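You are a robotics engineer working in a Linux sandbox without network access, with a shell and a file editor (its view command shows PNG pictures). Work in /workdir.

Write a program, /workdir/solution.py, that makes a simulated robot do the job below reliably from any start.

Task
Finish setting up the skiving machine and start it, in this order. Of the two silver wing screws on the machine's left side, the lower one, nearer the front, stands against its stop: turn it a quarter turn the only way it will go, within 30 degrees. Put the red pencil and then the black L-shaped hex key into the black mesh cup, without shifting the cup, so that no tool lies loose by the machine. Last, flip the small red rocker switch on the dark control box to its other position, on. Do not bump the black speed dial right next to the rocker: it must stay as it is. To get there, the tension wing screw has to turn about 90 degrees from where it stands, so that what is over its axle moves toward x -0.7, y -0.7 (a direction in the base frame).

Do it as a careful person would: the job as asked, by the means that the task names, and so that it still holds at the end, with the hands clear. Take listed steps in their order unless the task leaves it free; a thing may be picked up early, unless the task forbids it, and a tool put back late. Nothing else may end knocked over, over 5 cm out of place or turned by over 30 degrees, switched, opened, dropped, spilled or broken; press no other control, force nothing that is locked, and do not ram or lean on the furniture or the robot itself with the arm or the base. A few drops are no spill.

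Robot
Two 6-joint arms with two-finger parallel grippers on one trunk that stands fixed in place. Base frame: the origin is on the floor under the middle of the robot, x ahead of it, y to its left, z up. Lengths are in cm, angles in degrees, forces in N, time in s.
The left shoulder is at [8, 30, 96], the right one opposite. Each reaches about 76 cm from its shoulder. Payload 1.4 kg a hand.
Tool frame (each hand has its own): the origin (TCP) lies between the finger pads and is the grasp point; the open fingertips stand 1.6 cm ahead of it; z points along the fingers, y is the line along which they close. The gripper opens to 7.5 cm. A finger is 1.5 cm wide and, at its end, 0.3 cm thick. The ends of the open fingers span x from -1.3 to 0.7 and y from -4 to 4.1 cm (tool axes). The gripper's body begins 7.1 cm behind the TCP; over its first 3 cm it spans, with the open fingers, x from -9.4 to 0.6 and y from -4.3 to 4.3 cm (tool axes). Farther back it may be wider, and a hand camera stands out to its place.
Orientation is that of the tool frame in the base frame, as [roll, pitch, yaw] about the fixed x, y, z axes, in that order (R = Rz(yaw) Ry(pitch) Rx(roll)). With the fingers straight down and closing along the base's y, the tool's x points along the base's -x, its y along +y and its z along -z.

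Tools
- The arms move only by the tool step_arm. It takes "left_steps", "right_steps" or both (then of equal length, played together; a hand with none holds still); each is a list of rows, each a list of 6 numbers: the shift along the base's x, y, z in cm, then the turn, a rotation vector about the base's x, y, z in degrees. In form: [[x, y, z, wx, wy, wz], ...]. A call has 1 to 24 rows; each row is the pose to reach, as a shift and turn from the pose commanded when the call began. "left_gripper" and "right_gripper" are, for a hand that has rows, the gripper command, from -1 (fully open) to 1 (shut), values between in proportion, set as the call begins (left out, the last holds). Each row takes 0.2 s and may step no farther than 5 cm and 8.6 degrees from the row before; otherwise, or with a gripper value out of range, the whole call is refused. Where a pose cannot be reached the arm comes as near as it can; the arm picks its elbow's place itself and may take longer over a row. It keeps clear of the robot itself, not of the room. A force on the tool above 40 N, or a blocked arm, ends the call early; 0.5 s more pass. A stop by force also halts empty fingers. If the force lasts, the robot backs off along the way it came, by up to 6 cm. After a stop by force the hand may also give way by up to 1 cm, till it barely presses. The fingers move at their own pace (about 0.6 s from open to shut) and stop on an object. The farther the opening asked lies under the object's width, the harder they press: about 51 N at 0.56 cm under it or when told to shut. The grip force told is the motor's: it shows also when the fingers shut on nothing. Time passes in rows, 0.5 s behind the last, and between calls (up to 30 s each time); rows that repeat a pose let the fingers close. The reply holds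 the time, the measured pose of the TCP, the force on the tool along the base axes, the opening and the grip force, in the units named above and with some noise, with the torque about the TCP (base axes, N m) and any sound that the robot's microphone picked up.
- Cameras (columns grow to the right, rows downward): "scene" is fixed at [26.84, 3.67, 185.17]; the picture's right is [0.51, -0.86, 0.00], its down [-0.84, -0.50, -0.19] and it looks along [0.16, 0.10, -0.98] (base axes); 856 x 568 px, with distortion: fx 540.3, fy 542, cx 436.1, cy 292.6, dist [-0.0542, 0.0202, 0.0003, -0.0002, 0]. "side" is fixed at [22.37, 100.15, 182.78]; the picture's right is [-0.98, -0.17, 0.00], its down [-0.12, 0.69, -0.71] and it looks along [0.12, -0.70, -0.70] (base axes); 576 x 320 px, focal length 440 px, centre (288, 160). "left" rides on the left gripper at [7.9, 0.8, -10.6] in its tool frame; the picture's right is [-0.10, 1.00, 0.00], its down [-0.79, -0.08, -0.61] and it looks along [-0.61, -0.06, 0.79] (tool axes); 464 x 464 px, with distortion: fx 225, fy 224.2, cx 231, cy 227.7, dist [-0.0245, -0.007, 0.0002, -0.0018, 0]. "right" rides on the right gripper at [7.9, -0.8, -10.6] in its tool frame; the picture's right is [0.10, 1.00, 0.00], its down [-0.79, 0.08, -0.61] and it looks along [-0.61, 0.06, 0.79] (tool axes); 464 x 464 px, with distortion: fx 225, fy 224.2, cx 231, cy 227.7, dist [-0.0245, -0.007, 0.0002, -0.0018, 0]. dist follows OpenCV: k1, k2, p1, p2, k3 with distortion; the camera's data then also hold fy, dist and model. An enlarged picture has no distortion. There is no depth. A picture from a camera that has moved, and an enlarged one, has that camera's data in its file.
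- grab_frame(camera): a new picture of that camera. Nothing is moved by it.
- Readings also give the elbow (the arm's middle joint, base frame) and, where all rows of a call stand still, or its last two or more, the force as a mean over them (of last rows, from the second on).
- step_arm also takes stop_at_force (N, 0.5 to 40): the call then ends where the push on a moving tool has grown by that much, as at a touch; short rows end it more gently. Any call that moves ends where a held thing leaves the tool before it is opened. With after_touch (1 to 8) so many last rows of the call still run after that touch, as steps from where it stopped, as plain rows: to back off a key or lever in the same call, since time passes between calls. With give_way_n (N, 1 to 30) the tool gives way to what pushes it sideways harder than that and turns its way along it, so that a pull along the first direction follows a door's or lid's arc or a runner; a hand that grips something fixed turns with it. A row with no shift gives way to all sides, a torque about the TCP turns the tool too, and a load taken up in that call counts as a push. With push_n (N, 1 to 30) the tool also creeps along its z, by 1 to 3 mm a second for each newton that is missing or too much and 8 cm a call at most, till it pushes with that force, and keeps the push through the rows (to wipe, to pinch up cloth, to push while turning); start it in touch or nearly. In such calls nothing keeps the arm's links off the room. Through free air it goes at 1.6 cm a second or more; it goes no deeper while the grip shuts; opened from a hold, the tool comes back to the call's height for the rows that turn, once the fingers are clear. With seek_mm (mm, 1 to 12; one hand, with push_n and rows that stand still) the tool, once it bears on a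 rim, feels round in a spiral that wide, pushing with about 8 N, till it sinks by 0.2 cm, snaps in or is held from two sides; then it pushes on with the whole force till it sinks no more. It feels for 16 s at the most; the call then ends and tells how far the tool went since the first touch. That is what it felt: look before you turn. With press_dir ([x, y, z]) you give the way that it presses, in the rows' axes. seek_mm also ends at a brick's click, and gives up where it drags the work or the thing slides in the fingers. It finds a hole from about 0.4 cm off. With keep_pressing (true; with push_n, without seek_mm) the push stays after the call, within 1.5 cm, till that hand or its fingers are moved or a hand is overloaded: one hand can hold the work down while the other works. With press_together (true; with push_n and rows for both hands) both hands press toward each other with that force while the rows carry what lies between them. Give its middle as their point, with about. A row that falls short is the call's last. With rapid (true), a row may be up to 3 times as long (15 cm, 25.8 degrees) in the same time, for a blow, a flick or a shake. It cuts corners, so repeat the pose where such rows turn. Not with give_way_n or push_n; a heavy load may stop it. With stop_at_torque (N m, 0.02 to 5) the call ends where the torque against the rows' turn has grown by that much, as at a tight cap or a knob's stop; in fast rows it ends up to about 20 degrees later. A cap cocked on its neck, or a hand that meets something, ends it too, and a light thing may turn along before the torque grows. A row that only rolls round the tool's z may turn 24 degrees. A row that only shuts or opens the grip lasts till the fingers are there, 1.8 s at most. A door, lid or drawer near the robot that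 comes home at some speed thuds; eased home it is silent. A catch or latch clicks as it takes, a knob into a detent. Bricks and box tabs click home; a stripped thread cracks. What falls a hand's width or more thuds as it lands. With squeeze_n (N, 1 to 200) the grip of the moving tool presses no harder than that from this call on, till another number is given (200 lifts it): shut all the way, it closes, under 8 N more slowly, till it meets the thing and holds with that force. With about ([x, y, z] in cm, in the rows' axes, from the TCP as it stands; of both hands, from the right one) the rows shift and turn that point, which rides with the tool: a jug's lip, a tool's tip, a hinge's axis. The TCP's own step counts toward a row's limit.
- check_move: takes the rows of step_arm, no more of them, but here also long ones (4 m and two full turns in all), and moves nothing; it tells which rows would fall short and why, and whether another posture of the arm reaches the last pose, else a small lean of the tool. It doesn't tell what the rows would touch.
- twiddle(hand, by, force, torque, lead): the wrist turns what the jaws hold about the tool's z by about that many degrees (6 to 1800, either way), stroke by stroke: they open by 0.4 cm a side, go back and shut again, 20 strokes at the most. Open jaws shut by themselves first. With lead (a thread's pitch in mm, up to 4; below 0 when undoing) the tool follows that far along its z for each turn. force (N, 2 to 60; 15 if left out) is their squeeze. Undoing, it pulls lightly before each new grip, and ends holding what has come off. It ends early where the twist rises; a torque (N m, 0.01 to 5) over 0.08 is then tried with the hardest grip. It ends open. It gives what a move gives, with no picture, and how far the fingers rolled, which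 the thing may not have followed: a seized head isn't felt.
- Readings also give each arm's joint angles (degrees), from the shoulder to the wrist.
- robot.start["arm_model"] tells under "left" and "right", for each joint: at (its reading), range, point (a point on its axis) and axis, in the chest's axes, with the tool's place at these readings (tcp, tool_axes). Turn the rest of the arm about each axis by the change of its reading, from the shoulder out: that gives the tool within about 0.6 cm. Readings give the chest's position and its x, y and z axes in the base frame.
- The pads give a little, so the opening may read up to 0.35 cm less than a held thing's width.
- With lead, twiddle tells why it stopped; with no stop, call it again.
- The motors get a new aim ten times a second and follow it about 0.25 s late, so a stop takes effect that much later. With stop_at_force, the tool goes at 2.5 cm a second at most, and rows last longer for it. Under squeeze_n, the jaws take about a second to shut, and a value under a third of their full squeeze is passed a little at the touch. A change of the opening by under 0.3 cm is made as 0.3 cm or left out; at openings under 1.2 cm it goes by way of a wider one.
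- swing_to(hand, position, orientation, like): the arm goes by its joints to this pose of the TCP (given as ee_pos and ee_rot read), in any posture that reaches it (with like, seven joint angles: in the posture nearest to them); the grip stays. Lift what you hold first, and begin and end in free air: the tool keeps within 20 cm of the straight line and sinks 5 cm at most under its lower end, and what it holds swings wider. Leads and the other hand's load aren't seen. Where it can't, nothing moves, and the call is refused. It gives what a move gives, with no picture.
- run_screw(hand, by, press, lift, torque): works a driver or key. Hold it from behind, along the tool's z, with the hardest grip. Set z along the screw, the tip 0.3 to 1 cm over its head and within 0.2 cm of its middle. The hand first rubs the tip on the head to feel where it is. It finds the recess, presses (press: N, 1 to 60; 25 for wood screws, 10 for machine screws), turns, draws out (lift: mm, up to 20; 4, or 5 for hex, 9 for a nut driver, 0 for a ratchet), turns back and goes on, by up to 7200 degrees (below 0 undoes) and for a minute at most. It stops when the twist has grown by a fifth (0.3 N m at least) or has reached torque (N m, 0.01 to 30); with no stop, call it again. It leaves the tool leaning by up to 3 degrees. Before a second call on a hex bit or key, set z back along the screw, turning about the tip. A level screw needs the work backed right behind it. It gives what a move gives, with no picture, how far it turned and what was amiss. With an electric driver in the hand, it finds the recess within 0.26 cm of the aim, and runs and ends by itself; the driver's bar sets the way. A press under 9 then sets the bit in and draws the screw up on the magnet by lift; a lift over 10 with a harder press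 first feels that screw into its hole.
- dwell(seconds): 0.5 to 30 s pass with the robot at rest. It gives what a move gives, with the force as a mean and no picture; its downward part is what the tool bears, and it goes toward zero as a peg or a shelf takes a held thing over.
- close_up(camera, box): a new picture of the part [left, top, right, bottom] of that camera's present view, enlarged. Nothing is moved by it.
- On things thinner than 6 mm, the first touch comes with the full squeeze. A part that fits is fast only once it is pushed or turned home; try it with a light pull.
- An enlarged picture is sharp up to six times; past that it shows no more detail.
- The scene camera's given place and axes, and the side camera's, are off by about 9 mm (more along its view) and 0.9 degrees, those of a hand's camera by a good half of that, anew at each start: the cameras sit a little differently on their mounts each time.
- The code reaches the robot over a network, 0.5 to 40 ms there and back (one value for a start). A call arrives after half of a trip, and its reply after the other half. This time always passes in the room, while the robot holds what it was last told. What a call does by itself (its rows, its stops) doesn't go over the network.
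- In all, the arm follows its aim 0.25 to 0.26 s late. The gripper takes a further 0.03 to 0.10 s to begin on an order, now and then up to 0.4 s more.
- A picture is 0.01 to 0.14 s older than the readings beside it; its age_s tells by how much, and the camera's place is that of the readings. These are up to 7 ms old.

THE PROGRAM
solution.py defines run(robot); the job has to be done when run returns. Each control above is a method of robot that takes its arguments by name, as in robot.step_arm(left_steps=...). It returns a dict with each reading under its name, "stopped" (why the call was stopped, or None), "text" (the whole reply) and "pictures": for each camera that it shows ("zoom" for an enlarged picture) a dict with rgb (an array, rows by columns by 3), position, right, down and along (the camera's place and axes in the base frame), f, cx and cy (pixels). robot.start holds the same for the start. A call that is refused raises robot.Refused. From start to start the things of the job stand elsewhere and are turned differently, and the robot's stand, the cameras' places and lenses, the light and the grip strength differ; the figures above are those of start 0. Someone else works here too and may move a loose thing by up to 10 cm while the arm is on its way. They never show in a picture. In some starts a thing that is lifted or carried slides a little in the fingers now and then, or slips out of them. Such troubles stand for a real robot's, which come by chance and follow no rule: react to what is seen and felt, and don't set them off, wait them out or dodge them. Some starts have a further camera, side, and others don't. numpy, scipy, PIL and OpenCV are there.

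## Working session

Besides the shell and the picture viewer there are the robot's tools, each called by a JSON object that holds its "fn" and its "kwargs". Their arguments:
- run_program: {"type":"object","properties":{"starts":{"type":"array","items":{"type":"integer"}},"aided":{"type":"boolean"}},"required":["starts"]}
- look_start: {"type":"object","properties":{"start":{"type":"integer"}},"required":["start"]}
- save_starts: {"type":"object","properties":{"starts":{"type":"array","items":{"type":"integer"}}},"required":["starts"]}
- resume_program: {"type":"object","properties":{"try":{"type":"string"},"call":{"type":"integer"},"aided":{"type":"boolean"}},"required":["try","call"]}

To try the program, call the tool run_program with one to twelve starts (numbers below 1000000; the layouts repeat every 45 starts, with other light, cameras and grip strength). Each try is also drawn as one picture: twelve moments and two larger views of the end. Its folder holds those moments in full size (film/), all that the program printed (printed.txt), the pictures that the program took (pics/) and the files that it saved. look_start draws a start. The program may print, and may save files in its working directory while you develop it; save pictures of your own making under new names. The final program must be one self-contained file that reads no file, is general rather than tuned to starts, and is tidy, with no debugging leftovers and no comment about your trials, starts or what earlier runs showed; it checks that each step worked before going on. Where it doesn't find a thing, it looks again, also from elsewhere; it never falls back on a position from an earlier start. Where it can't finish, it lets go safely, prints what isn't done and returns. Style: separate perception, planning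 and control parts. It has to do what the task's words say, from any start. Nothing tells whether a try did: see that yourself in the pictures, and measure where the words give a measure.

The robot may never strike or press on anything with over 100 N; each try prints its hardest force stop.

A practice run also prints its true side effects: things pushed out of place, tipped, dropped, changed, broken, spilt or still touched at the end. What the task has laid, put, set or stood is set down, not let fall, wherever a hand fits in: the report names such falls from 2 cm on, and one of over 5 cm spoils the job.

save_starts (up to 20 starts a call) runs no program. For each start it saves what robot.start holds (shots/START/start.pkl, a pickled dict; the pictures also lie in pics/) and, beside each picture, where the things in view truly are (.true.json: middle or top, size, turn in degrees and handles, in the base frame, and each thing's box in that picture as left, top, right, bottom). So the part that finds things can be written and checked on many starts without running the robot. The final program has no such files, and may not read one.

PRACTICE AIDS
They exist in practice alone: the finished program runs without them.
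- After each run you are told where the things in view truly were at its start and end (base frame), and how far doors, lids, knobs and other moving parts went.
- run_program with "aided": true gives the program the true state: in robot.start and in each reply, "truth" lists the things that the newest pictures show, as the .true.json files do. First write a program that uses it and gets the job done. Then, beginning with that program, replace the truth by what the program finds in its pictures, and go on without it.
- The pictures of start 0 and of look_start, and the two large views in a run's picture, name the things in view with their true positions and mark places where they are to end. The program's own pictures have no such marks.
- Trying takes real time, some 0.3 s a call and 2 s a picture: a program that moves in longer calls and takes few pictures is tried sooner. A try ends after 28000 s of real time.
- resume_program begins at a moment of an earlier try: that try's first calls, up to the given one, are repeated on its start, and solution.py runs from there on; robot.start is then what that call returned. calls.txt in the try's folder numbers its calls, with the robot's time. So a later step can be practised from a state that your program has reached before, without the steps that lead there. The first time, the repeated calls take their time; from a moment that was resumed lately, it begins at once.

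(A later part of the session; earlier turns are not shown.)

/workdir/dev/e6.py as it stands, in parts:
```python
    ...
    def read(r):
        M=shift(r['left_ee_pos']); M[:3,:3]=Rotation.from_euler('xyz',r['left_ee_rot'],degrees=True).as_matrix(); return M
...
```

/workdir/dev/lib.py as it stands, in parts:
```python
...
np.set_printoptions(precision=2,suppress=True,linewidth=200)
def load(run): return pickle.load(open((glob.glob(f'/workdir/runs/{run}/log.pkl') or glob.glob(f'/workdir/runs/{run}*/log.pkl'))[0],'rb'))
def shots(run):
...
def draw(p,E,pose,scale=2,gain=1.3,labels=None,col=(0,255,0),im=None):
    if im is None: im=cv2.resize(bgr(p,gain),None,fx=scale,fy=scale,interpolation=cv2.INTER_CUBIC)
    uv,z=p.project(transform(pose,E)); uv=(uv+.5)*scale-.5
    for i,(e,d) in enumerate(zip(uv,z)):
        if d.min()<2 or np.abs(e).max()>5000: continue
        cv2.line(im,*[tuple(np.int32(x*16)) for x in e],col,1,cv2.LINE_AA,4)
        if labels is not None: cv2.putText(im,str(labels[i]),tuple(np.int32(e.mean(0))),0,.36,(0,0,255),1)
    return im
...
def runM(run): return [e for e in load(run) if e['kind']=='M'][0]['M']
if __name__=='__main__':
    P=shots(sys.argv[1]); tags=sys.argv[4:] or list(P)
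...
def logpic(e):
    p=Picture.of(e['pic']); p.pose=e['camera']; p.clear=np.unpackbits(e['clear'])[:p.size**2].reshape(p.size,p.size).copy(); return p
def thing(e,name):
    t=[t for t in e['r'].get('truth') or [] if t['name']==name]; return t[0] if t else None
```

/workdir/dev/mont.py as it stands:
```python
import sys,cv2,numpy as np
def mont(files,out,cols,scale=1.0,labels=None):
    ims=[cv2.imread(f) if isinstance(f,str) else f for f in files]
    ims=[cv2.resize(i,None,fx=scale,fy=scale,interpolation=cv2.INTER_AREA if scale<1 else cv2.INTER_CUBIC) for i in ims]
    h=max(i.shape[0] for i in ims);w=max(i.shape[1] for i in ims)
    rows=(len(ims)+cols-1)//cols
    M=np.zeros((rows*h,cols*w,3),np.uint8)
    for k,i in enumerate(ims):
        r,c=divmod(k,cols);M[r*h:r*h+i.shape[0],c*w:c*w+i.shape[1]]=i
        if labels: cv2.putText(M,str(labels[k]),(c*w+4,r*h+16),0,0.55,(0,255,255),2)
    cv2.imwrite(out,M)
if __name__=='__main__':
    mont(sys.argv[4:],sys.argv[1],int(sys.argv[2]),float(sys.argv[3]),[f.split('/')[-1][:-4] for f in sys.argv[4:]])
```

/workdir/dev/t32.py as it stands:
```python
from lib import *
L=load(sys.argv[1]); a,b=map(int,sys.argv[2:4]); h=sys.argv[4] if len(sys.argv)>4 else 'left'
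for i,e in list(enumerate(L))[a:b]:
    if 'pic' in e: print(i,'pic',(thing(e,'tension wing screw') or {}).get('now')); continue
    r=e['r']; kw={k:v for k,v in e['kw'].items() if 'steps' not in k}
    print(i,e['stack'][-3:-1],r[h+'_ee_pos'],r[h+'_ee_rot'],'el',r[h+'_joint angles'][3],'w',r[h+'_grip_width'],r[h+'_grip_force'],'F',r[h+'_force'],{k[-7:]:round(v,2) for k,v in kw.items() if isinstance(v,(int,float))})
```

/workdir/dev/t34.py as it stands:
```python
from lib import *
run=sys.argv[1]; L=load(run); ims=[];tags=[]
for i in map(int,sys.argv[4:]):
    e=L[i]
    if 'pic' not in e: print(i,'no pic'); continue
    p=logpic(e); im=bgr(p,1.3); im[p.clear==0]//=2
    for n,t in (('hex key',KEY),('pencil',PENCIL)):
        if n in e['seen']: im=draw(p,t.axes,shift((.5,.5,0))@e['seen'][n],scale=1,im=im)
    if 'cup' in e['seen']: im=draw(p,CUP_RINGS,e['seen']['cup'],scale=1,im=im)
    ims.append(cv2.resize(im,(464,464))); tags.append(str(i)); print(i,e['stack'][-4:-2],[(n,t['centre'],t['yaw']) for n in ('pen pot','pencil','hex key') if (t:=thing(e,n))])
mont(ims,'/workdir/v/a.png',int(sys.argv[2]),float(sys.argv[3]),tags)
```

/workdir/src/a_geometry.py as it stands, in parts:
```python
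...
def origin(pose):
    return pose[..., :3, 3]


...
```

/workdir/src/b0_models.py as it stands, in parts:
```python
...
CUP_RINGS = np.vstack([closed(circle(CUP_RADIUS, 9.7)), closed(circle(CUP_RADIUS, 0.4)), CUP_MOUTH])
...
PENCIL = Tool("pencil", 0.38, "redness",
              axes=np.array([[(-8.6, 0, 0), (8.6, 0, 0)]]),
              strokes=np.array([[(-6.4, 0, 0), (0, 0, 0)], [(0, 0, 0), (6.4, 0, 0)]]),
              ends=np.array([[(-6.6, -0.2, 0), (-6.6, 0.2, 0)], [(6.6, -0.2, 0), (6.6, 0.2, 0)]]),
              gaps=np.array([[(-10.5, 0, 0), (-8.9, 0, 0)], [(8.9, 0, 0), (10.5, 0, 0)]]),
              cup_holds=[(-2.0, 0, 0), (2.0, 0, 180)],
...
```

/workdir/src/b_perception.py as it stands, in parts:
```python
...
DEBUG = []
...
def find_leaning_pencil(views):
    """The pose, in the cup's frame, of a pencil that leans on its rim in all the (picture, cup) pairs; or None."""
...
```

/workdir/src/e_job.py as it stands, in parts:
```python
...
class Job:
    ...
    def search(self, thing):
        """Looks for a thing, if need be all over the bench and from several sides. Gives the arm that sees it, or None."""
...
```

```bash
cd /workdir && sed -n '/press_rocker/,$p' runs/031_start0/trace.txt | cut -c1-220; cd dev; python3 t32.py 031_start13 68 86 | cut -c1-220
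```

```text
208  > press_rocker
208   plan_press L = (<[75.9  3.8 85.1] 60> 1.83) dip 24
208   plan_press R = None None
208   no face L [76.4  2.6 81.5]
213   spot L control box = <[76.5  2.5 78.4] 48> (60/0.70) T[74.6, 0.6, 83.1] 9.0
213   plan_press L = (<[76.   3.7 85. ] 60> 1.95) dip 24
218   spot L control box = <[76.1  1.9 78.4] 47> (48/0.59) T[74.6, 0.6, 83.1] 9.0
221   spot L control box = <[76.1  2.4 78.6] 47> (51/0.65) T[74.6, 0.6, 83.1] 9.0
223   press <[75.6  3.4 85.2] 60> aim-[-0.1  0.1 -1.3] w0.0 F[-3.3  1.7  2.2]
224   press <[75.6  3.4 85.2] 59> aim-[-0.5  0.3 -2.7] w0.0 F[-5.9  2.8  3.5]
225   press <[75.7  3.4 85.1] 59> aim-[-1.   0.5 -4.1] w0.0 F[-4.5  0.5  4.5]
226   press <[75.7  3.4 85. ] 59> aim-[-1.6  0.7 -5.5] w0.0 F[-3.5  1.5  5.8]
227   press <[75.7  3.4 85. ] 59> aim-[-2.1  1.  -6.8] w0.0 F[-2.8  1.5  6.2]
228   press <[75.7  3.4 84.9] 59> aim-[-2.7  1.2 -8.2] w0.0 F[-6.6  2.4  7. ]
228   heard: click
229   STOP stopped in row 8 (left hand): the arm was blocked (hand on something outside); the commanded pose is now the measured one <[76.1  3.3 85.8] 59> aim-[0. 0. 0.] w0.0 F[ 2.3 -0.5  0.3]
230   press <[75.8  3.5 85. ] 59> aim-[-0.2  0.  -1.1] w0.0 F[-1.8  0.6  2.3]
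236   spot L control box = <[76.1  2.4 78.7] 48> (49/0.59) T[74.6, 0.7, 83.1] -8.9
237  look_at_rocker = 9 (1.02 18.54) T[74.6, 0.7, 83.1] -8.9
240  END cpu 51 t 453.6
68 ['follow', 'play'] [71.88, 14.7, 85.68] [116.0, 27.8, 32.3] el 35.2 w 4.6 0.0 F [-2.6, 0.3, 0.9] {'gripper': -0.23}
69 ['swing', 'play'] [73.55, 17.07, 87.73] [165.6, 69.7, 115.8] el 45.6 w 4.6 0.0 F [8.2, -0.9, -1.7] {}
70 ['swing', 'play'] [75.46, 17.1, 99.06] [-95.0, 33.8, -121.6] el 56.6 w 4.6 0.0 F [8.8, -0.2, -1.0] {}
71 ['swing', 'play'] [73.39, 12.07, 84.77] [-109.3, -11.8, -114.6] el 62.7 w 4.6 0.1 F [-2.1, 0.1, 2.3] {}
72 pic -180.0
73 pic -180.0
74 ['follow', 'play'] [75.42, 11.01, 83.81] [-110.0, -12.0, -114.6] el 48.2 w 4.6 0.2 F [-7.7, 1.6, 1.2] {}
75 pic -180.0
76 pic -180.0
77 ['follow', 'play'] [76.74, 10.22, 83.4] [-109.8, -11.9, -114.3] el 35.6 w 4.6 0.1 F [-7.4, 1.7, 2.4] {}
78 ['follow', 'play'] [76.64, 10.2, 82.91] [-112.7, -13.2, -113.3] el 33.4 w 4.6 0.0 F [1.5, 0.6, -0.6] {}
79 ['follow', 'play'] [76.56, 10.17, 82.69] [-113.3, -13.6, -113.1] el 33.4 w 2.35 17.7 F [0.3, 0.5, -0.4] {'ueeze_n': 15, 'gripper': 1.0}
80 ['follow', 'play'] [76.56, 10.17, 82.69] [-113.3, -13.6, -113.1] el 33.4 w 2.35 17.6 F [0.4, -0.1, 0.2] {'gripper': 1.0}
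81 ['follow', 'play'] [76.57, 10.16, 82.69] [-113.3, -13.6, -113.1] el 33.3 w 4.55 0.0 F [0.0, 0.3, -0.5] {'gripper': -0.23}
82 ['follow', 'play'] [72.18, 12.16, 83.12] [-114.6, -14.0, -112.5] el 65.8 w 4.55 0.1 F [5.6, -1.2, -2.1] {}
83 ['follow', 'play'] [72.13, 12.12, 83.16] [-114.6, -14.2, -112.8] el 65.7 w 7.45 0.1 F [2.8, -1.8, -2.9] {'gripper': -1.0}
84 ['swing', 'play'] [71.96, 13.15, 106.45] [-94.8, 33.5, -129.5] el 56.5 w 7.45 0.1 F [-0.7, 0.3, -2.4] {}
85 ['swing', 'play'] [72.34, 15.04, 94.08] [156.5, 73.9, 103.3] el 50.9 w 7.45 0.0 F [-2.1, -0.5, 1.2] {}
```

```bash
cd /workdir && cat > dev/t45.py <<'EOF'
import glob,re,os,numpy as np
for d in sorted(glob.glob('/workdir/runs/0[23]*/trace.txt')):
    T=open(d).read().splitlines(); last=None; cmd=None; st=None; bad=False
    for l in T:
        m=re.search(r'> ratchet (\S+)',l)
        if m: cmd=float(m[1]); bad=False
        m=re.search(r'plan_stroke.*= \((\S+) (\S+) (\S+)\)',l)
        if m: st=int(m[3])-int(m[2])
        if '!! ratchet' in l: bad=True
        m=re.search(r'look_at_wings.*\] (\S+)\s*$',l)
        if m:
            now=float(m[1])
            if cmd is not None and not bad and st:
                n=int(np.ceil(abs(cmd)/(st-1))); got=now-last
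                print(d.split('/')[-2],f'span {st} cmd {cmd:.0f} n {n} got {got:.0f}  each cmd {abs(cmd)/n+1:.1f} got {abs(got)/n:.1f}')
            last=now; cmd=None
EOF
python3 dev/t45.py | sort -k3,3n | awk '{print}' | tail -70
```

```text
030_start15 span 5 cmd -24 n 6 got -7  each cmd 5.0 got 1.2
030_start15 span 5 cmd 20 n 5 got 33  each cmd 5.0 got 6.6
024_start13 span 7 cmd -26 n 5 got -33  each cmd 6.2 got 6.5
031_start13 span 7 cmd 84 n 14 got 110  each cmd 7.0 got 7.9
024_start13 span 8 cmd 78 n 12 got 104  each cmd 7.5 got 8.7
031_start13 span 8 cmd -28 n 4 got -28  each cmd 8.0 got 7.0
030_start39 span 10 cmd -22 n 3 got -26  each cmd 8.3 got 8.6
030_start39 span 10 cmd 90 n 10 got 112  each cmd 10.0 got 11.2
029_start9 span 12 cmd 90 n 9 got 105  each cmd 11.0 got 11.6
024_start8 span 13 cmd 90 n 8 got 104  each cmd 12.2 got 13.1
025_start8 span 13 cmd 90 n 8 got 105  each cmd 12.2 got 13.1
027_start8 span 13 cmd 90 n 8 got 104  each cmd 12.2 got 13.0
029_start4 span 13 cmd -14 n 2 got -19  each cmd 8.0 got 9.5
029_start4 span 13 cmd 90 n 8 got 106  each cmd 12.2 got 13.2
031_start8 span 13 cmd -14 n 2 got -16  each cmd 8.0 got 8.2
031_start8 span 13 cmd 90 n 8 got 104  each cmd 12.2 got 13.1
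027_start3 span 14 cmd -26 n 2 got -29  each cmd 14.0 got 14.5
027_start3 span 14 cmd 14 n 2 got 16  each cmd 8.0 got 8.2
031_start3 span 14 cmd -24 n 2 got -28  each cmd 13.0 got 13.9
031_start3 span 14 cmd 14 n 2 got 16  each cmd 8.0 got 7.8
031_start3 span 14 cmd 90 n 7 got 103  each cmd 13.9 got 14.7
027_start3 span 15 cmd 90 n 7 got 105  each cmd 13.9 got 15.0
027_start1 span 17 cmd 90 n 6 got 99  each cmd 16.0 got 16.5
030_start46 span 17 cmd -16 n 1 got -18  each cmd 17.0 got 18.0
025_start1 span 18 cmd 90 n 6 got 93  each cmd 16.0 got 15.5
029_start1 span 18 cmd 90 n 6 got 103  each cmd 16.0 got 17.2
029_start7 span 18 cmd 16 n 1 got 13  each cmd 17.0 got 12.6
029_start7 span 18 cmd 90 n 6 got 92  each cmd 16.0 got 15.4
030_start46 span 18 cmd 90 n 6 got 104  each cmd 16.0 got 17.2
030_start7 span 18 cmd 90 n 6 got 90  each cmd 16.0 got 15.0
030_start38 span 19 cmd 90 n 5 got 99  each cmd 19.0 got 19.8
030_start23 span 20 cmd 90 n 5 got 96  each cmd 19.0 got 19.2
025_start19 span 22 cmd 90 n 5 got 86  each cmd 19.0 got 17.2
024_start19 span 23 cmd 90 n 5 got 102  each cmd 19.0 got 20.5
027_start19 span 23 cmd 90 n 5 got 100  each cmd 19.0 got 20.1
031_start10 span 23 cmd 90 n 5 got 92  each cmd 19.0 got 18.5
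024_start0 span 57 cmd 90 n 2 got 87  each cmd 46.0 got 43.6
025_start0 span 57 cmd 90 n 2 got 87  each cmd 46.0 got 43.4
026_start0 span 57 cmd 90 n 2 got 87  each cmd 46.0 got 43.4
027_start22 span 57 cmd 90 n 2 got 89  each cmd 46.0 got 44.4
027_start5 span 57 cmd 90 n 2 got 89  each cmd 46.0 got 44.5
028_start5 span 57 cmd 90 n 2 got 88  each cmd 46.0 got 44.2
031_start0 span 57 cmd 90 n 2 got 87  each cmd 46.0 got 43.5
031_start11 span 57 cmd 90 n 2 got 88  each cmd 46.0 got 44.1
031_start2 span 57 cmd 90 n 2 got 88  each cmd 46.0 got 43.9
```

```bash
cd /workdir && sed -n '/put_away pencil/,/press_rocker/p' runs/031_start2/trace.txt | cut -c1-260; cd dev; python3 t32.py 031_start2 160 200 | cut -c1-220
```

```text
82  > put_away pencil
87   spot L pencil = <[32.9 11.4 78.4] 61> (0.98 1.00) T[33.2, 12.4, 78.4] 62.0 0 [78.0, 78.8]
89   spot L pencil = <[32.9 11.5 78.4] 62> (1.00) T[33.2, 12.4, 78.4] 62.0 0 [78.0, 78.8]
93   spot R cup = <[56.6 -8.2 78.3] 0> (76/0.84) T[57.6, -7.0, 82.9] -134.0 0 
93   plan_handling pencil = (L [-2.  0.  0. 20.  0.  0.] None 0.01) 
93   > pick_up L pencil [-2.  0.  0. 20.  0.  0.]
98    spot L pencil = <[32.6 11.8 78.4] 63> (0.99) T[33.2, 12.4, 78.4] 62.0 0 [78.0, 78.8]
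100    spot L pencil = <[32.6 11.6 78.4] 63> (0.99) T[33.2, 12.4, 78.4] 62.0 0 [78.0, 78.8]
102    come_down L <[31.4  9.4 79.4] 63> = None <[31.4  9.5 80.2] 63> aim-[-0.  -0.2  0. ] w3.3 F[-0.6  0.6  1.1]
104    slide 0.85 0.63
106    has_sagged L pencil = False th -13.5 0.66 T[33.1, 12.4, 90.5] 63.0 1 [90.1, 90.9] <[31.5  9.6 92.2] 62> aim-[-0.1 -0.2  0.6] w0.62 F[ 0.3 -0.4 -1.9]
106   > insert L pencil
110    spot L cup = <[57.  -7.8 78.9] 0> (53/0.56) T[57.6, -7.0, 82.9] -134.0 0 
110     insertion (<[56.  -7.6 91.1] 111> 11.34 0.02) dip 27.0 gap 0.5
117     has_sagged L pencil = False th -13.5 0.81 T[57.3, -7.2, 98.0] 78.0 82 [89.4, 106.5] <[ 55.9  -7.6 101.8] 111> aim-[0.1 0.  0.6] w0.62 F[ 5.  -3.6  1.5]
124    lower_into_cup L pencil = True ((15/0.88 [ 0.1 -0.2  0.1]) (21/0.84 [ 0.2 -0.4 -0.1]) (27/0.75 [ 0.3 -0.5 -0.1])) T[57.4, -7.1, 87.3] 71.0 83 [78.8, 95.8] T[57.6, -7.0, 82.9] -134.0 0 
133    spot R cup = <[56.5 -8.  78.5] 0> (72/0.78) T[57.6, -7.0, 82.9] -133.0 0 
137    spot R cup = <[56.9 -8.6 78.5] 0> (73/0.80) T[57.6, -7.0, 82.9] -133.0 0 
138   look_into_cup pencil = True (0.92 0.84) [ 0.5 -2.9  8.4] T[57.5, -8.5, 85.5] 82.0 86 [78.2, 92.7] T[57.6, -7.0, 82.9] -133.0 0 
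138  > put_away hex key
143   spot L hex key = <[39.8 -4.4 78.2] -158> (0.96 0.98) T[40.7, -4.4, 78.2] -157.0 0 [78.0, 78.5]
147   spot R hex key = <[39.6 -3.9 78.2] -157> (0.99) T[40.7, -4.4, 78.2] -157.0 0 [78.0, 78.5]
149   spot R cup = <[56.8 -8.5 78.3] 0> (70/0.78) T[57.6, -7.0, 82.9] -133.0 0 
149   plan_handling hex key = (L [-3.5  0.   0.  20.  14.  10. ] None 2.42) 
149   > pick_up L hex key [-3.5  0.   0.  20.  14.  10. ]
154    spot L hex key = <[39.8 -4.3 78.2] -157> (0.98) T[40.7, -4.4, 78.2] -157.0 0 [78.0, 78.5]
156    spot L hex key = <[39.7 -3.9 78.2] -158> (0.98) T[40.7, -4.4, 78.2] -157.0 0 [78.0, 78.5]
161    come_down L <[43.2 -2.1 79.4] -147> = None <[43.9 -2.1 80.7] -147> aim-[-0.6  0.  -3.1] w3.3 F[ 4.4  1.6 10.6]
163    slide 0.30 0.86
165    has_sagged L hex key = False th 1.5 0.67 T[41.1, -5.5, 87.7] -143.0 15 [86.7, 88.7] <[43.5 -2.1 90.2] -147> aim-[-0.2  0.1  1. ] w0.4 F[-1.5  0.7 -1.9]
165   > insert L hex key
169    spot L cup = <[57.1 -7.9 79. ] 0> (52/0.58) T[57.6, -7.0, 82.9] -133.0 0 
169     insertion (<[57.2 -7.1 90.1] 97> 10.68 0.46) dip 24.0 gap 1.1
176     has_sagged L hex key = False th -1.5 0.79 T[57.8, -7.3, 94.6] 75.0 85 [89.6, 99.6] <[ 57.2  -6.8 100.6] 99> aim-[ 0.1 -0.4  0.2] w0.4 F[ 3.4 -1.5  0.9]
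182    lower_into_cup L hex key = False ((12/0.92 [-0.2 -0.2 -0. ]) (16/0.84 [-0.2 -0.3 -0.1]) (14/0.50 [-0.  -0.1 -0.1])) T[58.0, -7.5, 88.2] 77.0 83 [83.2, 93.3] T[57.6, -7.7, 82.9] -133.0 0 
186    spot L cup = <[56.8 -8.7 78.9] 0> (53/0.59) T[57.6, -7.7, 82.9] -133.0 0 
186     insertion (<[56.8 -8.  89.9] 117> 10.75 0.43) dip 27.0 gap 1.1
193     has_sagged L hex key = False th -5.5 0.88 T[57.2, -8.2, 94.7] 104.0 80 [89.7, 99.7] <[ 56.6  -7.9 100.8] 117> aim-[ 0.2 -0.1 -0.2] w0.37 F[ 1.8 -1.4  1.1]
196    lower_into_cup L hex key = True () T[57.2, -8.2, 94.7] 104.0 80 [89.7, 99.7] T[57.6, -7.7, 82.9] -133.0 0 
205    spot R cup = <[56.6 -8.9 78.4] 0> (69/0.77) T[57.7, -7.7, 82.9] -133.0 0 
209    spot R cup = <[57.  -9.3 78.4] 0> (70/0.76) T[57.7, -7.7, 82.9] -133.0 0 
210   look_into_cup hex key = True (0.91 0.85 0.84) [ 0.1 -1.8  7.5] T[57.6, -9.4, 85.5] 70.0 91 [78.3, 92.8] T[57.7, -7.7, 82.9] -133.0 0 
210  > press_rocker
160 ['follow', 'play'] [44.16, -1.17, 80.24] [-166.7, -21.1, -148.0] el 56.2 w 3.3 0.1 F [4.4, 1.6, 10.6] {'t_force': 14}
161 ['follow', 'play'] [44.2, -2.01, 79.91] [-164.1, -22.1, -149.2] el 57.2 w 0.37 33.4 F [2.2, 0.3, 8.9] {'ueeze_n': 40, 'gripper': 1.0}
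162 pic -92.2
163 ['follow', 'play'] [43.84, -1.24, 89.75] [-168.6, -20.3, -147.8] el 39.4 w 0.4 33.8 F [-1.5, 0.7, -1.9] {}
164 pic -92.2
165 ['face', 'travel'] [43.72, -1.2, 90.89] [-168.9, -20.1, -148.1] el 35.3 w 0.4 34.0 F [-11.3, 5.9, -2.5] {}
166 ['swing', 'play'] [50.55, 0.48, 98.37] [-152.1, -18.1, -128.9] el 58.6 w 0.4 33.2 F [3.4, -1.6, 0.4] {}
167 ['swing', 'play'] [54.16, 0.23, 93.36] [-152.9, -26.0, -109.4] el 74.0 w 0.4 33.5 F [1.9, -1.7, 0.6] {}
168 pic -92.2
169 ['swing', 'play'] [57.51, 0.83, 102.25] [-125.3, 8.3, -146.7] el 64.9 w 0.4 34.2 F [0.9, 0.6, -2.9] {}
170 ['swing', 'play'] [57.9, -5.7, 104.24] [159.8, 63.2, 96.8] el 55.1 w 0.4 33.4 F [-2.0, 1.4, -0.5] {}
171 pic -92.2
172 ['swing', 'play'] [58.0, -5.86, 102.1] [159.6, 63.2, 96.6] el 60.3 w 0.4 33.3 F [7.6, -3.9, 3.4] {}
173 pic -92.2
174 ['swing', 'play'] [57.94, -5.73, 99.95] [160.2, 63.0, 97.1] el 65.0 w 0.4 34.0 F [3.4, -1.5, 0.9] {}
175 pic -92.2
176 ['swing', 'play'] [58.03, -6.01, 100.23] [158.6, 63.6, 95.4] el 65.0 w 0.4 33.9 F [-1.2, 0.1, 0.5] {}
177 pic -92.2
178 ['follow', 'play'] [58.02, -6.2, 97.39] [157.5, 63.9, 93.9] el 70.3 w 0.37 33.9 F [-0.2, -1.2, 2.0] {}
179 pic -92.2
180 ['follow', 'play'] [58.1, -6.31, 93.49] [157.1, 64.0, 93.5] el 75.5 w 0.4 33.5 F [0.0, -0.9, 1.4] {}
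181 pic -92.2
182 ['follow', 'play'] [58.16, -6.43, 98.49] [160.5, 62.9, 96.4] el 64.4 w 0.37 32.8 F [-1.6, 0.2, -3.5] {}
183 ['swing', 'play'] [63.06, -2.86, 103.01] [123.7, 37.1, 72.5] el 58.0 w 0.37 33.4 F [-2.4, 1.2, -2.5] {}
184 ['swing', 'play'] [49.28, -6.26, 93.75] [152.8, -21.9, 42.8] el 67.8 w 0.37 33.7 F [3.3, -4.1, 1.1] {}
185 pic -92.2
186 ['swing', 'play'] [53.9, -4.78, 101.29] [134.9, 22.1, 76.2] el 64.5 w 0.37 33.7 F [-0.1, 0.5, -3.6] {}
187 ['swing', 'play'] [57.26, -6.75, 104.0] [162.9, 60.4, 114.8] el 56.7 w 0.37 33.1 F [-1.6, 0.5, 0.4] {}
188 pic -92.2
189 ['swing', 'play'] [57.33, -6.81, 101.84] [163.2, 60.3, 115.0] el 61.6 w 0.37 33.4 F [1.3, -1.4, 0.8] {}
190 pic -92.2
191 ['swing', 'play'] [57.35, -6.84, 100.06] [163.0, 60.4, 114.9] el 65.8 w 0.37 33.7 F [1.8, -1.4, 1.1] {}
192 pic -92.2
193 ['follow', 'play'] [57.34, -6.89, 97.23] [162.4, 61.0, 114.3] el 72.2 w 0.37 33.3 F [-0.4, 0.0, 1.8] {}
194 ['follow', 'play'] [57.39, -6.92, 93.29] [162.4, 60.9, 114.3] el 77.5 w 0.37 32.8 F [-0.5, 0.1, 1.9] {}
195 ['follow', 'play'] [57.35, -6.9, 89.05] [162.5, 61.0, 114.4] el 81.6 w 0.37 33.3 F [0.3, 0.7, 1.2] {}
196 ['follow', 'play'] [57.35, -6.9, 89.03] [162.4, 60.9, 114.4] el 81.6 w 2.38 0.1 F [-0.9, 1.1, 0.8] {'gripper': 0.36}
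197 ['follow', 'play'] [56.18, -5.7, 91.41] [162.7, 60.9, 114.7] el 85.8 w 2.38 0.0 F [4.0, -3.2, -1.5] {}
198 ['follow', 'play'] [55.84, -5.45, 94.19] [163.9, 59.9, 115.8] el 82.7 w 2.38 0.2 F [-0.6, 0.2, -2.7] {}
199 ['follow', 'play'] [55.83, -5.46, 94.38] [164.0, 59.8, 115.9] el 82.3 w 7.48 0.0 F [3.9, -2.3, -0.4] {'gripper': -1.0}
```

```bash
cd /workdir/dev; python3 t34.py 031_start2 4 0.75 168 171 173 175 177 179 181 185
```

```text
168 ['spot', 'look'] [('pen pot', [57.6, -7.0, 82.9], -133.0), ('pencil', [57.5, -8.5, 85.5], 82.0), ('hex key', [55.3, -5.1, 92.7], -101.0)]
171 ['come_over_cup', 'look_at_load'] [('pen pot', [57.6, -7.0, 82.9], -133.0), ('pencil', [57.5, -8.5, 85.5], 82.0), ('hex key', [57.8, -7.3, 98.9], 74.0)]
173 ['come_over_cup', 'look_at_load'] [('pen pot', [57.6, -7.0, 82.9], -133.0), ('pencil', [57.5, -8.5, 85.5], 82.0), ('hex key', [58.0, -7.4, 96.8], 73.0)]
175 ['come_over_cup', 'look_at_load'] [('pen pot', [57.6, -7.0, 82.9], -133.0), ('pencil', [57.5, -8.5, 85.5], 82.0), ('hex key', [57.8, -7.3, 94.6], 75.0)]
177 ['insert', 'lower_into_cup'] [('pen pot', [57.6, -7.0, 82.9], -133.0), ('pencil', [57.5, -8.5, 85.5], 82.0), ('hex key', [58.0, -7.5, 94.9], 70.0)]
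179 ['insert', 'lower_into_cup'] [('pen pot', [57.6, -7.0, 82.9], -133.0), ('pencil', [57.5, -8.5, 85.5], 82.0), ('hex key', [58.1, -7.8, 92.1], 67.0)]
181 ['insert', 'lower_into_cup'] [('pen pot', [57.6, -7.7, 82.9], -133.0), ('pencil', [57.5, -9.2, 85.5], 77.0), ('hex key', [58.0, -7.5, 88.2], 77.0)]
185 ['spot', 'look'] [('pen pot', [57.6, -7.7, 82.9], -133.0), ('pencil', [57.5, -9.2, 85.5], 77.0), ('hex key', [52.9, -2.9, 91.9], 38.0)]
```

View /workdir/v/a.png

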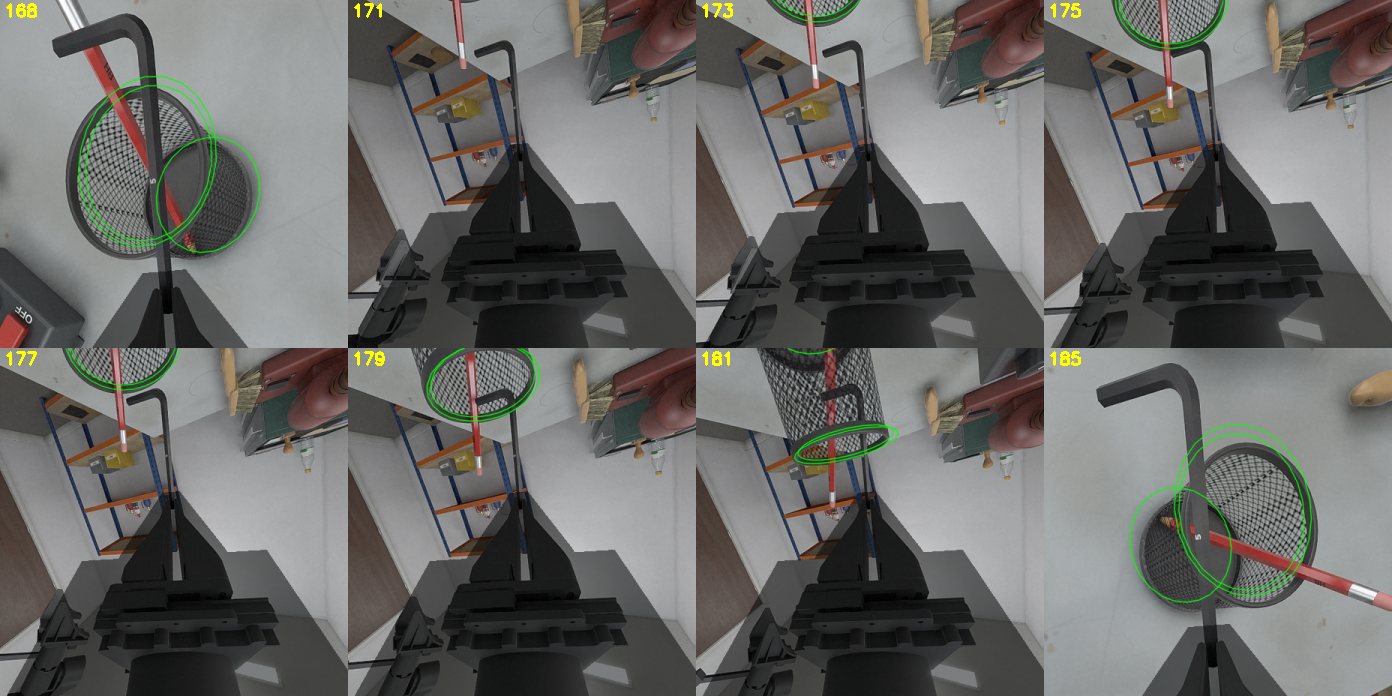

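```bash
cd /workdir && sed -n 300,475p src/b_perception.py; sed -n '/^""".split/,$p' src/b0_models.py | cut -c1-170
```

```text
    """ON or OFF, by the slant of the rocker's red patch; None if the view does not tell."""
    on, off, face = (picture.project(transform(box_pose, rocked(points, tilt)))[0]
                     for points, tilt in ((ROCKER_BODY, ON), (ROCKER_BODY, OFF), (ROCKER_FACE, 0)))
    if not picture.shows(face).all():
        return None
    column, row = face.mean(axis=0).astype(int)
    _, patches = cv2.connectedComponents((picture.redness > picture.redness[row, column] / 2).astype(np.uint8))
    seen = slant(np.argwhere(patches == patches[row, column])[:, ::-1])
    from_on, from_off = (abs(wrapped(seen - slant(pixels), 180)) for pixels in (on, off))
    DEBUG.append((from_on, from_off))
    if min(from_on, from_off) > 6 or abs(from_on - from_off) < 6:
        return None
    return ON if from_on < from_off else OFF


def read_wings(picture, machine):
    """The angle of the screw's wings from upright toward the front, or None if they are not made out."""
    angles, x, z = combinations(np.arange(0, 180, 2), *[np.linspace(-0.2, 0.2, 15)] * 2)
    scores = rank_poses(picture, WING_EDGES, machine @ shift(np.column_stack([x, 0 * x, z])) @ turn(Y, -angles), 2)
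    best = angles[scores.argmax()]
    rival = scores[np.abs(wrapped(angles - best, 180)) > 20].max()
    DEBUG.append((best, scores.max(), rival))
    return best if scores.max() > rival + 0.2 else None


def stroke_strengths(picture, tool, strokes, poses, unseen=0.0):
    """For each pose, from 0 to 1, how clearly lines of a tool's colour and width run along the strokes."""
    colour = getattr(picture, tool.colour)
    points, _ = points_along(strokes, [8] * len(strokes))
    strengths = []
    for part in np.array_split(poses, len(poses) // 10000 + 1):
        (pixels, depths), (ahead, _) = (picture.project(transform(part, p)) for p in points)
        aside = right_of(unit(ahead - pixels)) * (1.5 + 2 * tool.radius * picture.focal / np.maximum(depths, 5))[..., None]
        contrasts = sample(colour, pixels) - np.array([sample(colour, pixels + aside), sample(colour, pixels - aside)])
        weaker, stronger = np.sort(np.tanh(np.maximum(contrasts, 0) / 0.3), axis=0)
        strengths.append(np.where(picture.shows(pixels), 0.75 * weaker + 0.25 * stronger, unseen))
    return np.vstack(strengths).mean(axis=-1)


def match_tool(picture, tool, poses, unseen=0.0):
    """Homes in on a lying tool from candidate poses. Gives the best pose and its score."""
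    def rate(poses):
        return (stroke_strengths(picture, tool, tool.strokes, poses, unseen)
                - 0.5 * stroke_strengths(picture, tool, tool.gaps, poses))

    for scale in (1, 0.5, 0.25):
        leaders = poses[np.argsort(-rate(poses))[:40]]
        changes = disturbance(RANDOM.normal(size=(50 * len(leaders), 6)) * (0.8, 0.2, 0, 0, 0, 2) * scale)
        poses = np.repeat(leaders, 50, axis=0) @ changes
    scores = rate(poses)
    DEBUG.append(scores.max())
    return poses[scores.argmax()], scores.max()


def search_tool(tool, picture, machine):
    """The likeliest pose of a lying tool in a wide view, or None."""
    thin = cv2.morphologyEx(getattr(picture, tool.colour), cv2.MORPH_TOPHAT, np.ones((21, 21))) > 0.3
    poses = standing_poses(picture, thin, 2, 0 * Z, BENCH + tool.radius, np.arange(0, 180, 4), least_dip=25)
    poses = in_front(machine, poses)
    if not len(poses):
        return None
    poses = poses[np.argsort(-stroke_strengths(picture, tool, tool.axes[:1] * 0.7, poses))[:4000]]
    pose, score = match_tool(picture, tool, np.vstack([poses @ flip for flip in (np.eye(4), *turn(np.eye(3), 180))]))
    return pose if score > 0.6 else None


def confirm_tool(tool, picture, pose):
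    """The exact pose of a tool if it lies about at pose, else None."""
    nearby = pose @ disturbance(RANDOM.normal(size=(4000, 6)) * (1.0, 1.0, 0, 0, 0, 3))
    pose, score = match_tool(picture, tool, nearby, unseen=0.6)
    return pose if score > 0.76 else None


def measure_held(tool, pictures, moved_by, amounts):
    """The amount for which moved_by puts a held tool's end where it is in the pictures, or None."""
    (points, _), _ = points_along(tool.ends, [8] * len(tool.ends))
    poses, scores = moved_by(amounts), np.zeros(len(amounts))
    for picture in pictures:
        inner, outer = (picture.project(transform(poses, points * (scale, 1, 1)))[0] for scale in (0.975, 1.025))
        colour = getattr(picture, tool.colour)
        steps = np.maximum(sample(colour, inner) - sample(colour, outer), 0) * picture.shows(outer)
        scores += np.tanh(steps / 0.4).sum(axis=1) / 8 / len(pictures)
    DEBUG.append((amounts[scores.argmax()], scores.max()))
    return amounts[scores.argmax()] if scores.max() > 0.68 else None


def along(ways):
    """Poses whose x axes point along ways."""
    return turn(Z, heading(ways)) @ turn(Y, -np.degrees(np.arcsin(unit(ways)[:, 2])))


def shows_key_in(picture, cup):
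    """Whether the upper part of the hex key is seen through the cup's mouth, leaning on its wall."""
    picture = picture.scaled_to(9, transform(cup, CUP_HEIGHT * Z))
    mouth, _ = picture.project(transform(cup, circle(CUP_BORE - 0.3, 9.5)))
    picture.clear &= cv2.fillConvexPoly(np.zeros_like(picture.clear), mouth.astype(np.int32), 1)
    count, reach, shaft = 20000, CUP_BORE - KEY.radius, length(KEY.axes[0, 1] - KEY.axes[0, 0])
    feet, tops = transform(turn(Z, RANDOM.uniform(0, 360, (2, count))), reach * X)
    feet *= np.sqrt(RANDOM.random((count, 1)))
    ways = tops - feet + np.sqrt(shaft**2 - length(tops - feet) ** 2)[:, None] * Z
    poses = cup @ shift(feet + RANDOM.uniform(0.5, 1.5, (count, 1)) * Z) @ along(ways)
    upper_part = np.array([(3.1, 0, 0), (8.9, 0, 0)])
    ends, _ = picture.project(transform(poses, upper_part))
    poses = poses[length(ends[:, 0] - ends[:, 1]) > 22]
    DEBUG.append(stroke_strengths(picture, KEY, upper_part[None], poses).max())
    return stroke_strengths(picture, KEY, upper_part[None], poses).max() > 0.78


def find_leaning_pencil(views):
    """The pose, in the cup's frame, of a pencil that leans on its rim in all the (picture, cup) pairs; or None."""
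    foot_side, across = combinations(np.arange(0, 360, 3), np.arange(-140, 141, 7))
    reach = CUP_BORE - PENCIL.radius
    feet = transform(turn(Z, foot_side), (reach, 0, CUP_FLOOR + 0.2))
    ways = transform(turn(Z, foot_side + 180 + across), (reach, 0, CUP_HEIGHT)) - feet
    poses = shift(feet) @ along(ways) @ shift(PENCIL.axes[0, 1])
    scores = np.mean([stroke_strengths(picture, PENCIL, PENCIL.strokes, cup @ poses)
                      - 0.5 * stroke_strengths(picture, PENCIL, PENCIL.gaps, cup @ poses) for picture, cup in views], axis=0)
    DEBUG.append(scores.max())
    return poses[scores.argmax()] if scores.max() > 0.55 else None


def finger_edges(opening):
    """The outline of both fingers as the hand camera sees it, in the tool frame."""
    corners = np.array([(0.76, 2.08, -4.8), (0.72, 0.64, -1.31), (0.69, 0.16, 1.49),
                        (0.43, 0.0, 1.62), (-0.71, -0.06, 1.32), (-4.59, 0.14, -3.2)]) + opening / 2 * Y
    edges = np.stack([corners[:-1], corners[1:]], axis=1)
    return np.concatenate([edges, edges[:, ::-1] * (1, -1, 1)])


def hide_gripper(picture, tool, opening):
    finger = np.array([(1.0, -0.2, 2.0), (1.0, 0.6, 2.0), (-1, -0.2, 2.0), (-9.5, -0.3, -5), (1, -0.3, -6),
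                       (1, 2.7, -5), (-9.5, 2.7, -5), (1, 2.7, -8)]) + opening / 2 * Y
    body = np.column_stack(combinations((1.2, -9), (-4.8, 4.8), (-5.3, -12)))
    for part in (finger, finger * (1, -1, 1), body):
        picture.hide(transform(tool, part))


class Calibration:
    """Works out the arms' joint offsets, the camera mounts and the machine's pose from sightings."""

    ARM_DOUBT = np.array([0.8, 2.5, 4, 4, 2.5, 2.5, 0.45, 0.45, 0.45, 0.3, 0.3, 0.3])
    MACHINE_DOUBT = np.array([10, 10, 0.5, 10])
    PLAY = np.diag(np.repeat((0.15, 0.3), 3) ** 2)

    def __init__(self, arms, machine):
        self.arms, self.first_guess, self.machine = arms, machine, machine
        self.doubt = np.concatenate([self.ARM_DOUBT] * len(arms) + [self.MACHINE_DOUBT])
        self.values = np.zeros(len(self.doubt))
        self.sightings = []

    def add(self, arm, fit, of_fingers=False):
        """Takes in a fit of the machine, or of the arm's own fingers, made at the arm's present pose."""
        covariance = fit.covariance + self.PLAY * (0.01 if of_fingers else 1)
        weights = np.linalg.inv(np.linalg.cholesky(covariance))
        joints = None if of_fingers else arm.joints - arm.kinematics.offsets
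        self.sightings.append((self.arms.index(arm), joints, inverse(arm.camera) @ fit.pose, weights))
        self.values = least_squares(self.misfit, self.values, loss="soft_l1", f_scale=2).x
        offsets, mounts, self.machine = self.unpack(self.values)
        for each, offset, mount in zip(self.arms, offsets, mounts):
            each.kinematics.offsets, each.mount = offset, mount

    def unpack(self, values):
        of_arms, of_machine = values[:-4].reshape(-1, 12), values[-4:]
        mounts = [arm.lens.pose @ disturbance(error) for arm, error in zip(self.arms, of_arms[:, 6:])]
        return of_arms[:, :6], mounts, self.first_guess @ shift(of_machine[:3]) @ turn(Z, of_machine[3])

    def misfit(self, values):
        offsets, mounts, machine = self.unpack(values)
        misfits = [values / self.doubt]
        for index, joints, seen, weights in self.sightings:
            expected = inverse(mounts[index])
            if joints is not None:
                expected = expected @ inverse(self.arms[index].kinematics.tool(joints + offsets[index])) @ machine
            misfits.append(weights @ six_values(seen @ inverse(expected)))
        return np.concatenate(misfits)
""".split(), float).reshape(-1, 2, 3) / 100
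AXLE_HEIGHT = 5.3
MACHINE_MIDDLE = np.array([-4.0, -14.0, 5.0])
COLLAR, COLLAR_WIDTH = np.array([0.0, -0.26, 0.0]), 1.9
WING_SIDE = np.array([[(0.21, 0.55, 0.45), (0.21, 0.9, 0.85)], [(0.21, 0.9, 0.85), (0.21, 0.95, 1.2)]])
WING_EDGES = np.vstack([WING_SIDE[:, ::way] * (x, 1, z) for way, x, z in itertools.product((1, -1), repeat=3)])


def closed(corners):
    """The edges of a polygon."""
    return np.stack([corners, np.roll(corners, -1, axis=0)], axis=1)


def circle(radius, height, count=24):
    return transform(turn(Z, np.arange(count) * 360 / count), (radius, 0, height))


def rectangle(x0, x1, y0, y1, z):
    return np.array([(x0, y0, z), (x1, y0, z), (x1, y1, z), (x0, y1, z)], float)


# The frames of the cup and of the control box lie on the bench: under the cup's middle, and under
# the rocker's pivot with x toward ON.
CUP_HEIGHT, CUP_RADIUS, CUP_BORE, CUP_FLOOR = 9.8, 4.0, 3.7, 0.3
CUP_RIM = np.vstack([circle(CUP_RADIUS, 9.68), circle(CUP_RADIUS - 0.03, CUP_HEIGHT)])
CUP_BASE = np.vstack([circle(CUP_RADIUS, 0.0), circle(CUP_RADIUS, 0.9)])
CUP_WALL = np.vstack([circle(3.85, 1.0), circle(3.85, 9.0)])
CUP_BODY = np.vstack([circle(CUP_RADIUS, CUP_HEIGHT), circle(CUP_RADIUS, 9.05), circle(3.95, 0.0)])
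CUP_MOUTH = closed(circle(CUP_BORE, 9.47)[::-1])
CUP_RINGS = np.vstack([closed(circle(CUP_RADIUS, 9.7)), closed(circle(CUP_RADIUS, 0.4)), CUP_MOUTH])

BOX_CORNERS = np.vstack([rectangle(-3.62, 4.8, -8.87, 3.1, z) for z in (0.2, 4.25)]
                        + [rectangle(-3.4, 4.6, -8.65, 2.9, 4.55)])
DIAL = np.array([-0.1, -5.1, 6.5])
ROCKER_PIVOT = np.array([0.0, 0.0, 4.9])
ROCKER_FACE = rectangle(-1.9, 1.9, -1.05, 1.05, 0.55)[::-1]
ROCKER_BODY = np.vstack([ROCKER_FACE, ROCKER_FACE - 0.65 * Z])
OFF, ON = -9, 9


def rocked(points, tilt):
    """Points of the rocker, in the frame of the box."""
    return transform(shift(ROCKER_PIVOT) @ turn(Y, tilt), points)


# A tool's frame is in the middle of its shaft, with x along it. Its body runs along the axes; it shows
# as a thin stroke of its colour along the strokes, as far as the ends, and not along the gaps. A hold is a
# place (x, y) and the way that the hand's camera faces; the cup holds leave a long end free on that side.
Tool = namedtuple("Tool", "name radius colour axes strokes ends gaps cup_holds other_holds")
PENCIL = Tool("pencil", 0.38, "redness",
              axes=np.array([[(-8.6, 0, 0), (8.6, 0, 0)]]),
              strokes=np.array([[(-6.4, 0, 0), (0, 0, 0)], [(0, 0, 0), (6.4, 0, 0)]]),
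              ends=np.array([[(-6.6, -0.2, 0), (-6.6, 0.2, 0)], [(6.6, -0.2, 0), (6.6, 0.2, 0)]]),
              gaps=np.array([[(-10.5, 0, 0), (-8.9, 0, 0)], [(8.9, 0, 0), (10.5, 0, 0)]]),
              cup_holds=[(-2.0, 0, 0), (2.0, 0, 180)],
              other_holds=list(itertools.product((0, -3, 3, -6, 6), [0], (0, 180))))
KEY = Tool("hex key", 0.24, "darkness",
           axes=np.array([[(-4.65, 0, 0), (4.6, 0, 0)], [(4.6, 0, 0), (4.6, 3.35, 0)]]),
           strokes=np.array([[(-4.5, 0, 0), (-0.4, 0, 0)], [(-0.4, 0, 0), (3.9, 0, 0)], [(4.6, 0.7, 0), (4.6, 3.1, 0)]]),
           ends=np.array([[(4.84, 1.2, 0), (4.84, 3.0, 0)]]),
           gaps=np.array([[(-6.2, 0, 0), (-5.0, 0, 0)], [(5.3, 0, 0), (6.5, 0, 0)],
                          [(4.6, 3.7, 0), (4.6, 4.9, 0)], [(4.6, -1.9, 0), (4.6, -0.7, 0)]]),
           cup_holds=[(-3.5, 0, 0)],
           other_holds=[*itertools.product((0, 2.2, -3.5), [0], (0, 180)), (4.6, 2.4, 90), (4.6, 2.4, -90)])
```

```bash
cd /workdir && cat > dev/t46.py <<'EOF'
# leaning pencil estimate vs truth
from lib import *
import os
def groups(L):
    out=[];cur=[]
    for i,e in enumerate(L):
        if 'look_into_cup' not in e['stack']:
            if cur: out.append(cur); cur=[]
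        elif 'pic' in e and e['stack'][-2]=='look_into_cup': cur.append(i)
    return out+([cur] if cur else [])
if __name__=='__main__':
  ims=[]
  for d in [x for p in sys.argv[1:] for x in sorted(glob.glob(f'/workdir/runs/{p}*'))]:
    L=pickle.load(open(d+'/log.pkl','rb'))
    for g in groups(L)[:1]:
        views=[(logpic(L[i]),L[i]['seen']['cup']) for i in g]
        P=find_leaning_pencil(views); t=thing(L[g[-1]],'pencil'); c=thing(L[g[-1]],'pen pot')
        if P is None or not t: print(d,None); continue
        print(os.path.basename(d),g,round(float(DEBUG[-1]),2),origin(P),np.subtract(t['centre'],c['centre'])+(0,0,4.9))
        for p,cup in views: ims.append(cv2.resize(draw(p,CUP_RINGS,cup,scale=1,im=draw(p,PENCIL.axes,cup@P,scale=1)),(464,464)))
  mont(ims[:12],'/workdir/v/a.png',4,0.75,['']*len(ims[:12]))
EOF
cd dev; python3 t46.py 031_start2 031_start0 031_start3 030 031_start1 029
```

```text
Traceback (most recent call last):
  File "/workdir/dev/t46.py", line 21, in <module>
    mont(ims[:12],'/workdir/v/a.png',4,0.75,['']*len(ims[:12]))
    ~~~~^^^^^^^^^^^^^^^^^^^^^^^^^^^^^^^^^^^^^^^^^^^^^^^^^^^^^^^
  File "/workdir/dev/mont.py", line 5, in mont
    h=max(i.shape[0] for i in ims);w=max(i.shape[1] for i in ims)
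ValueError: max() iterable argument is empty
```

View /workdir/v/a.png

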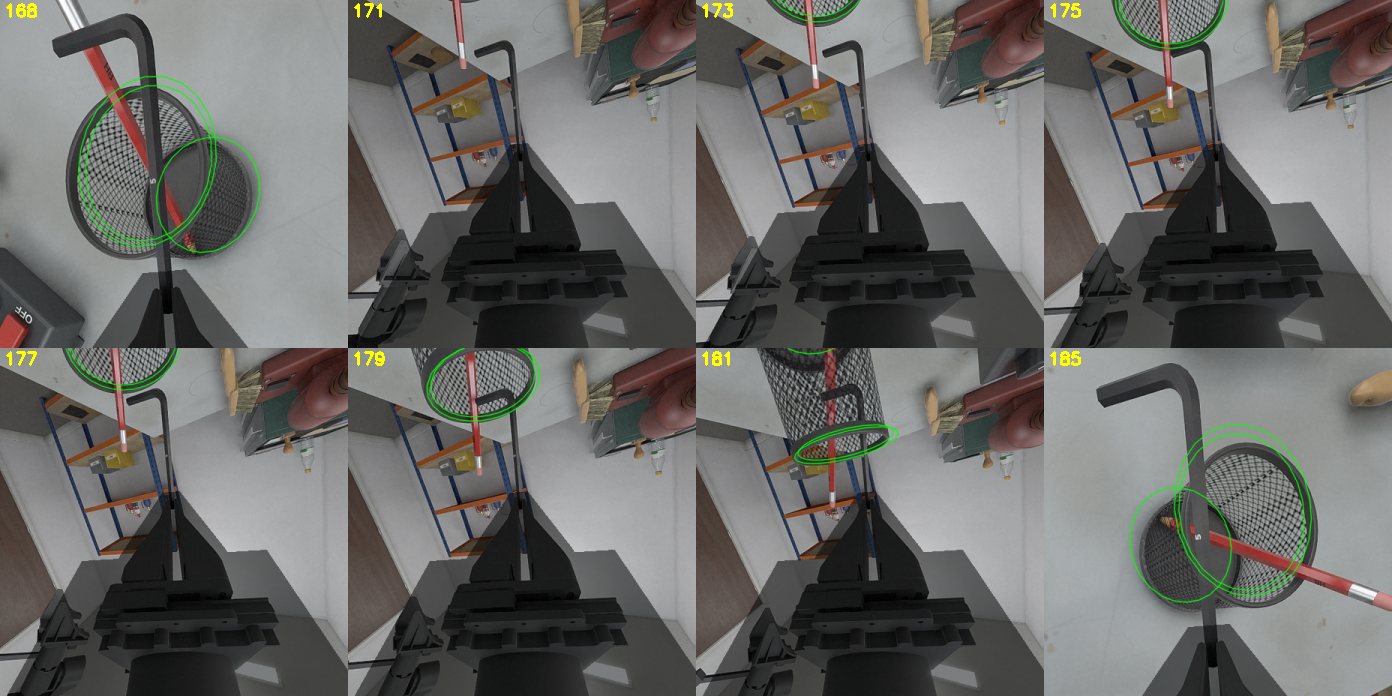

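```bash
cd /workdir/dev; sed -i "s/e\['stack'\]\[-2\]=='look_into_cup'/e['stack'][-3]=='look_into_cup'/" t46.py; python3 t46.py 031_start2 031_start0 031_start3 030 031_start1 029
```

```text
031_start2 [133, 137] 0.84 [ 0.49 -2.95  8.39] [-0.1 -1.5  7.5]
031_start0 [147, 152] 0.81 [-0.14 -1.68  7.5 ] [-0.4 -1.5  7.6]
031_start3 [213, 217] 0.91 [-0.81  1.48  7.5 ] [-1.1  1.3  7.6]
030_start15 [268, 271] 0.9 [-0.93  1.45  7.52] [-1.1  1.3  7.5]
030_start23 [172, 175] 0.92 [0.13 1.68 7.5 ] [0.  1.6 7.5]
030_start38 [147, 150] 0.93 [0.22 1.68 7.5 ] [0.  1.5 7.5]
030_start39 [199, 202] 0.92 [-0.18  1.67  7.5 ] [-0.3  1.5  7.5]
030_start46 [179, 183] 0.93 [-0.8   1.49  7.5 ] [-0.9  1.4  7.6]
030_start7 [154, 158] 0.93 [0.5  1.79 7.57] [0.3 1.6 7.5]
031_start10 [150, 153] 0.92 [0.3  1.66 7.5 ] [0.1 1.6 7.5]
031_start11 [133, 136] 0.85 [ 0.13 -1.68  7.5 ] [-0.2 -1.5  7.6]
031_start13 [322, 326] 0.94 [0.35 1.64 7.5 ] [0.3 1.5 7.4]
029_start1 [228, 231] 0.89 [-0.27  1.76  7.54] [-0.4  1.7  7.6]
029_start4 [184, 187] 0.93 [-0.52  1.6   7.5 ] [-0.8  1.4  7.5]
029_start7 [178, 181] 0.96 [-0.22  1.67  7.5 ] [-0.6  1.6  7.6]
029_start9 [196, 199] 0.77 [-1.36  0.99  7.5 ] [-1.5  0.8  7.6]
```

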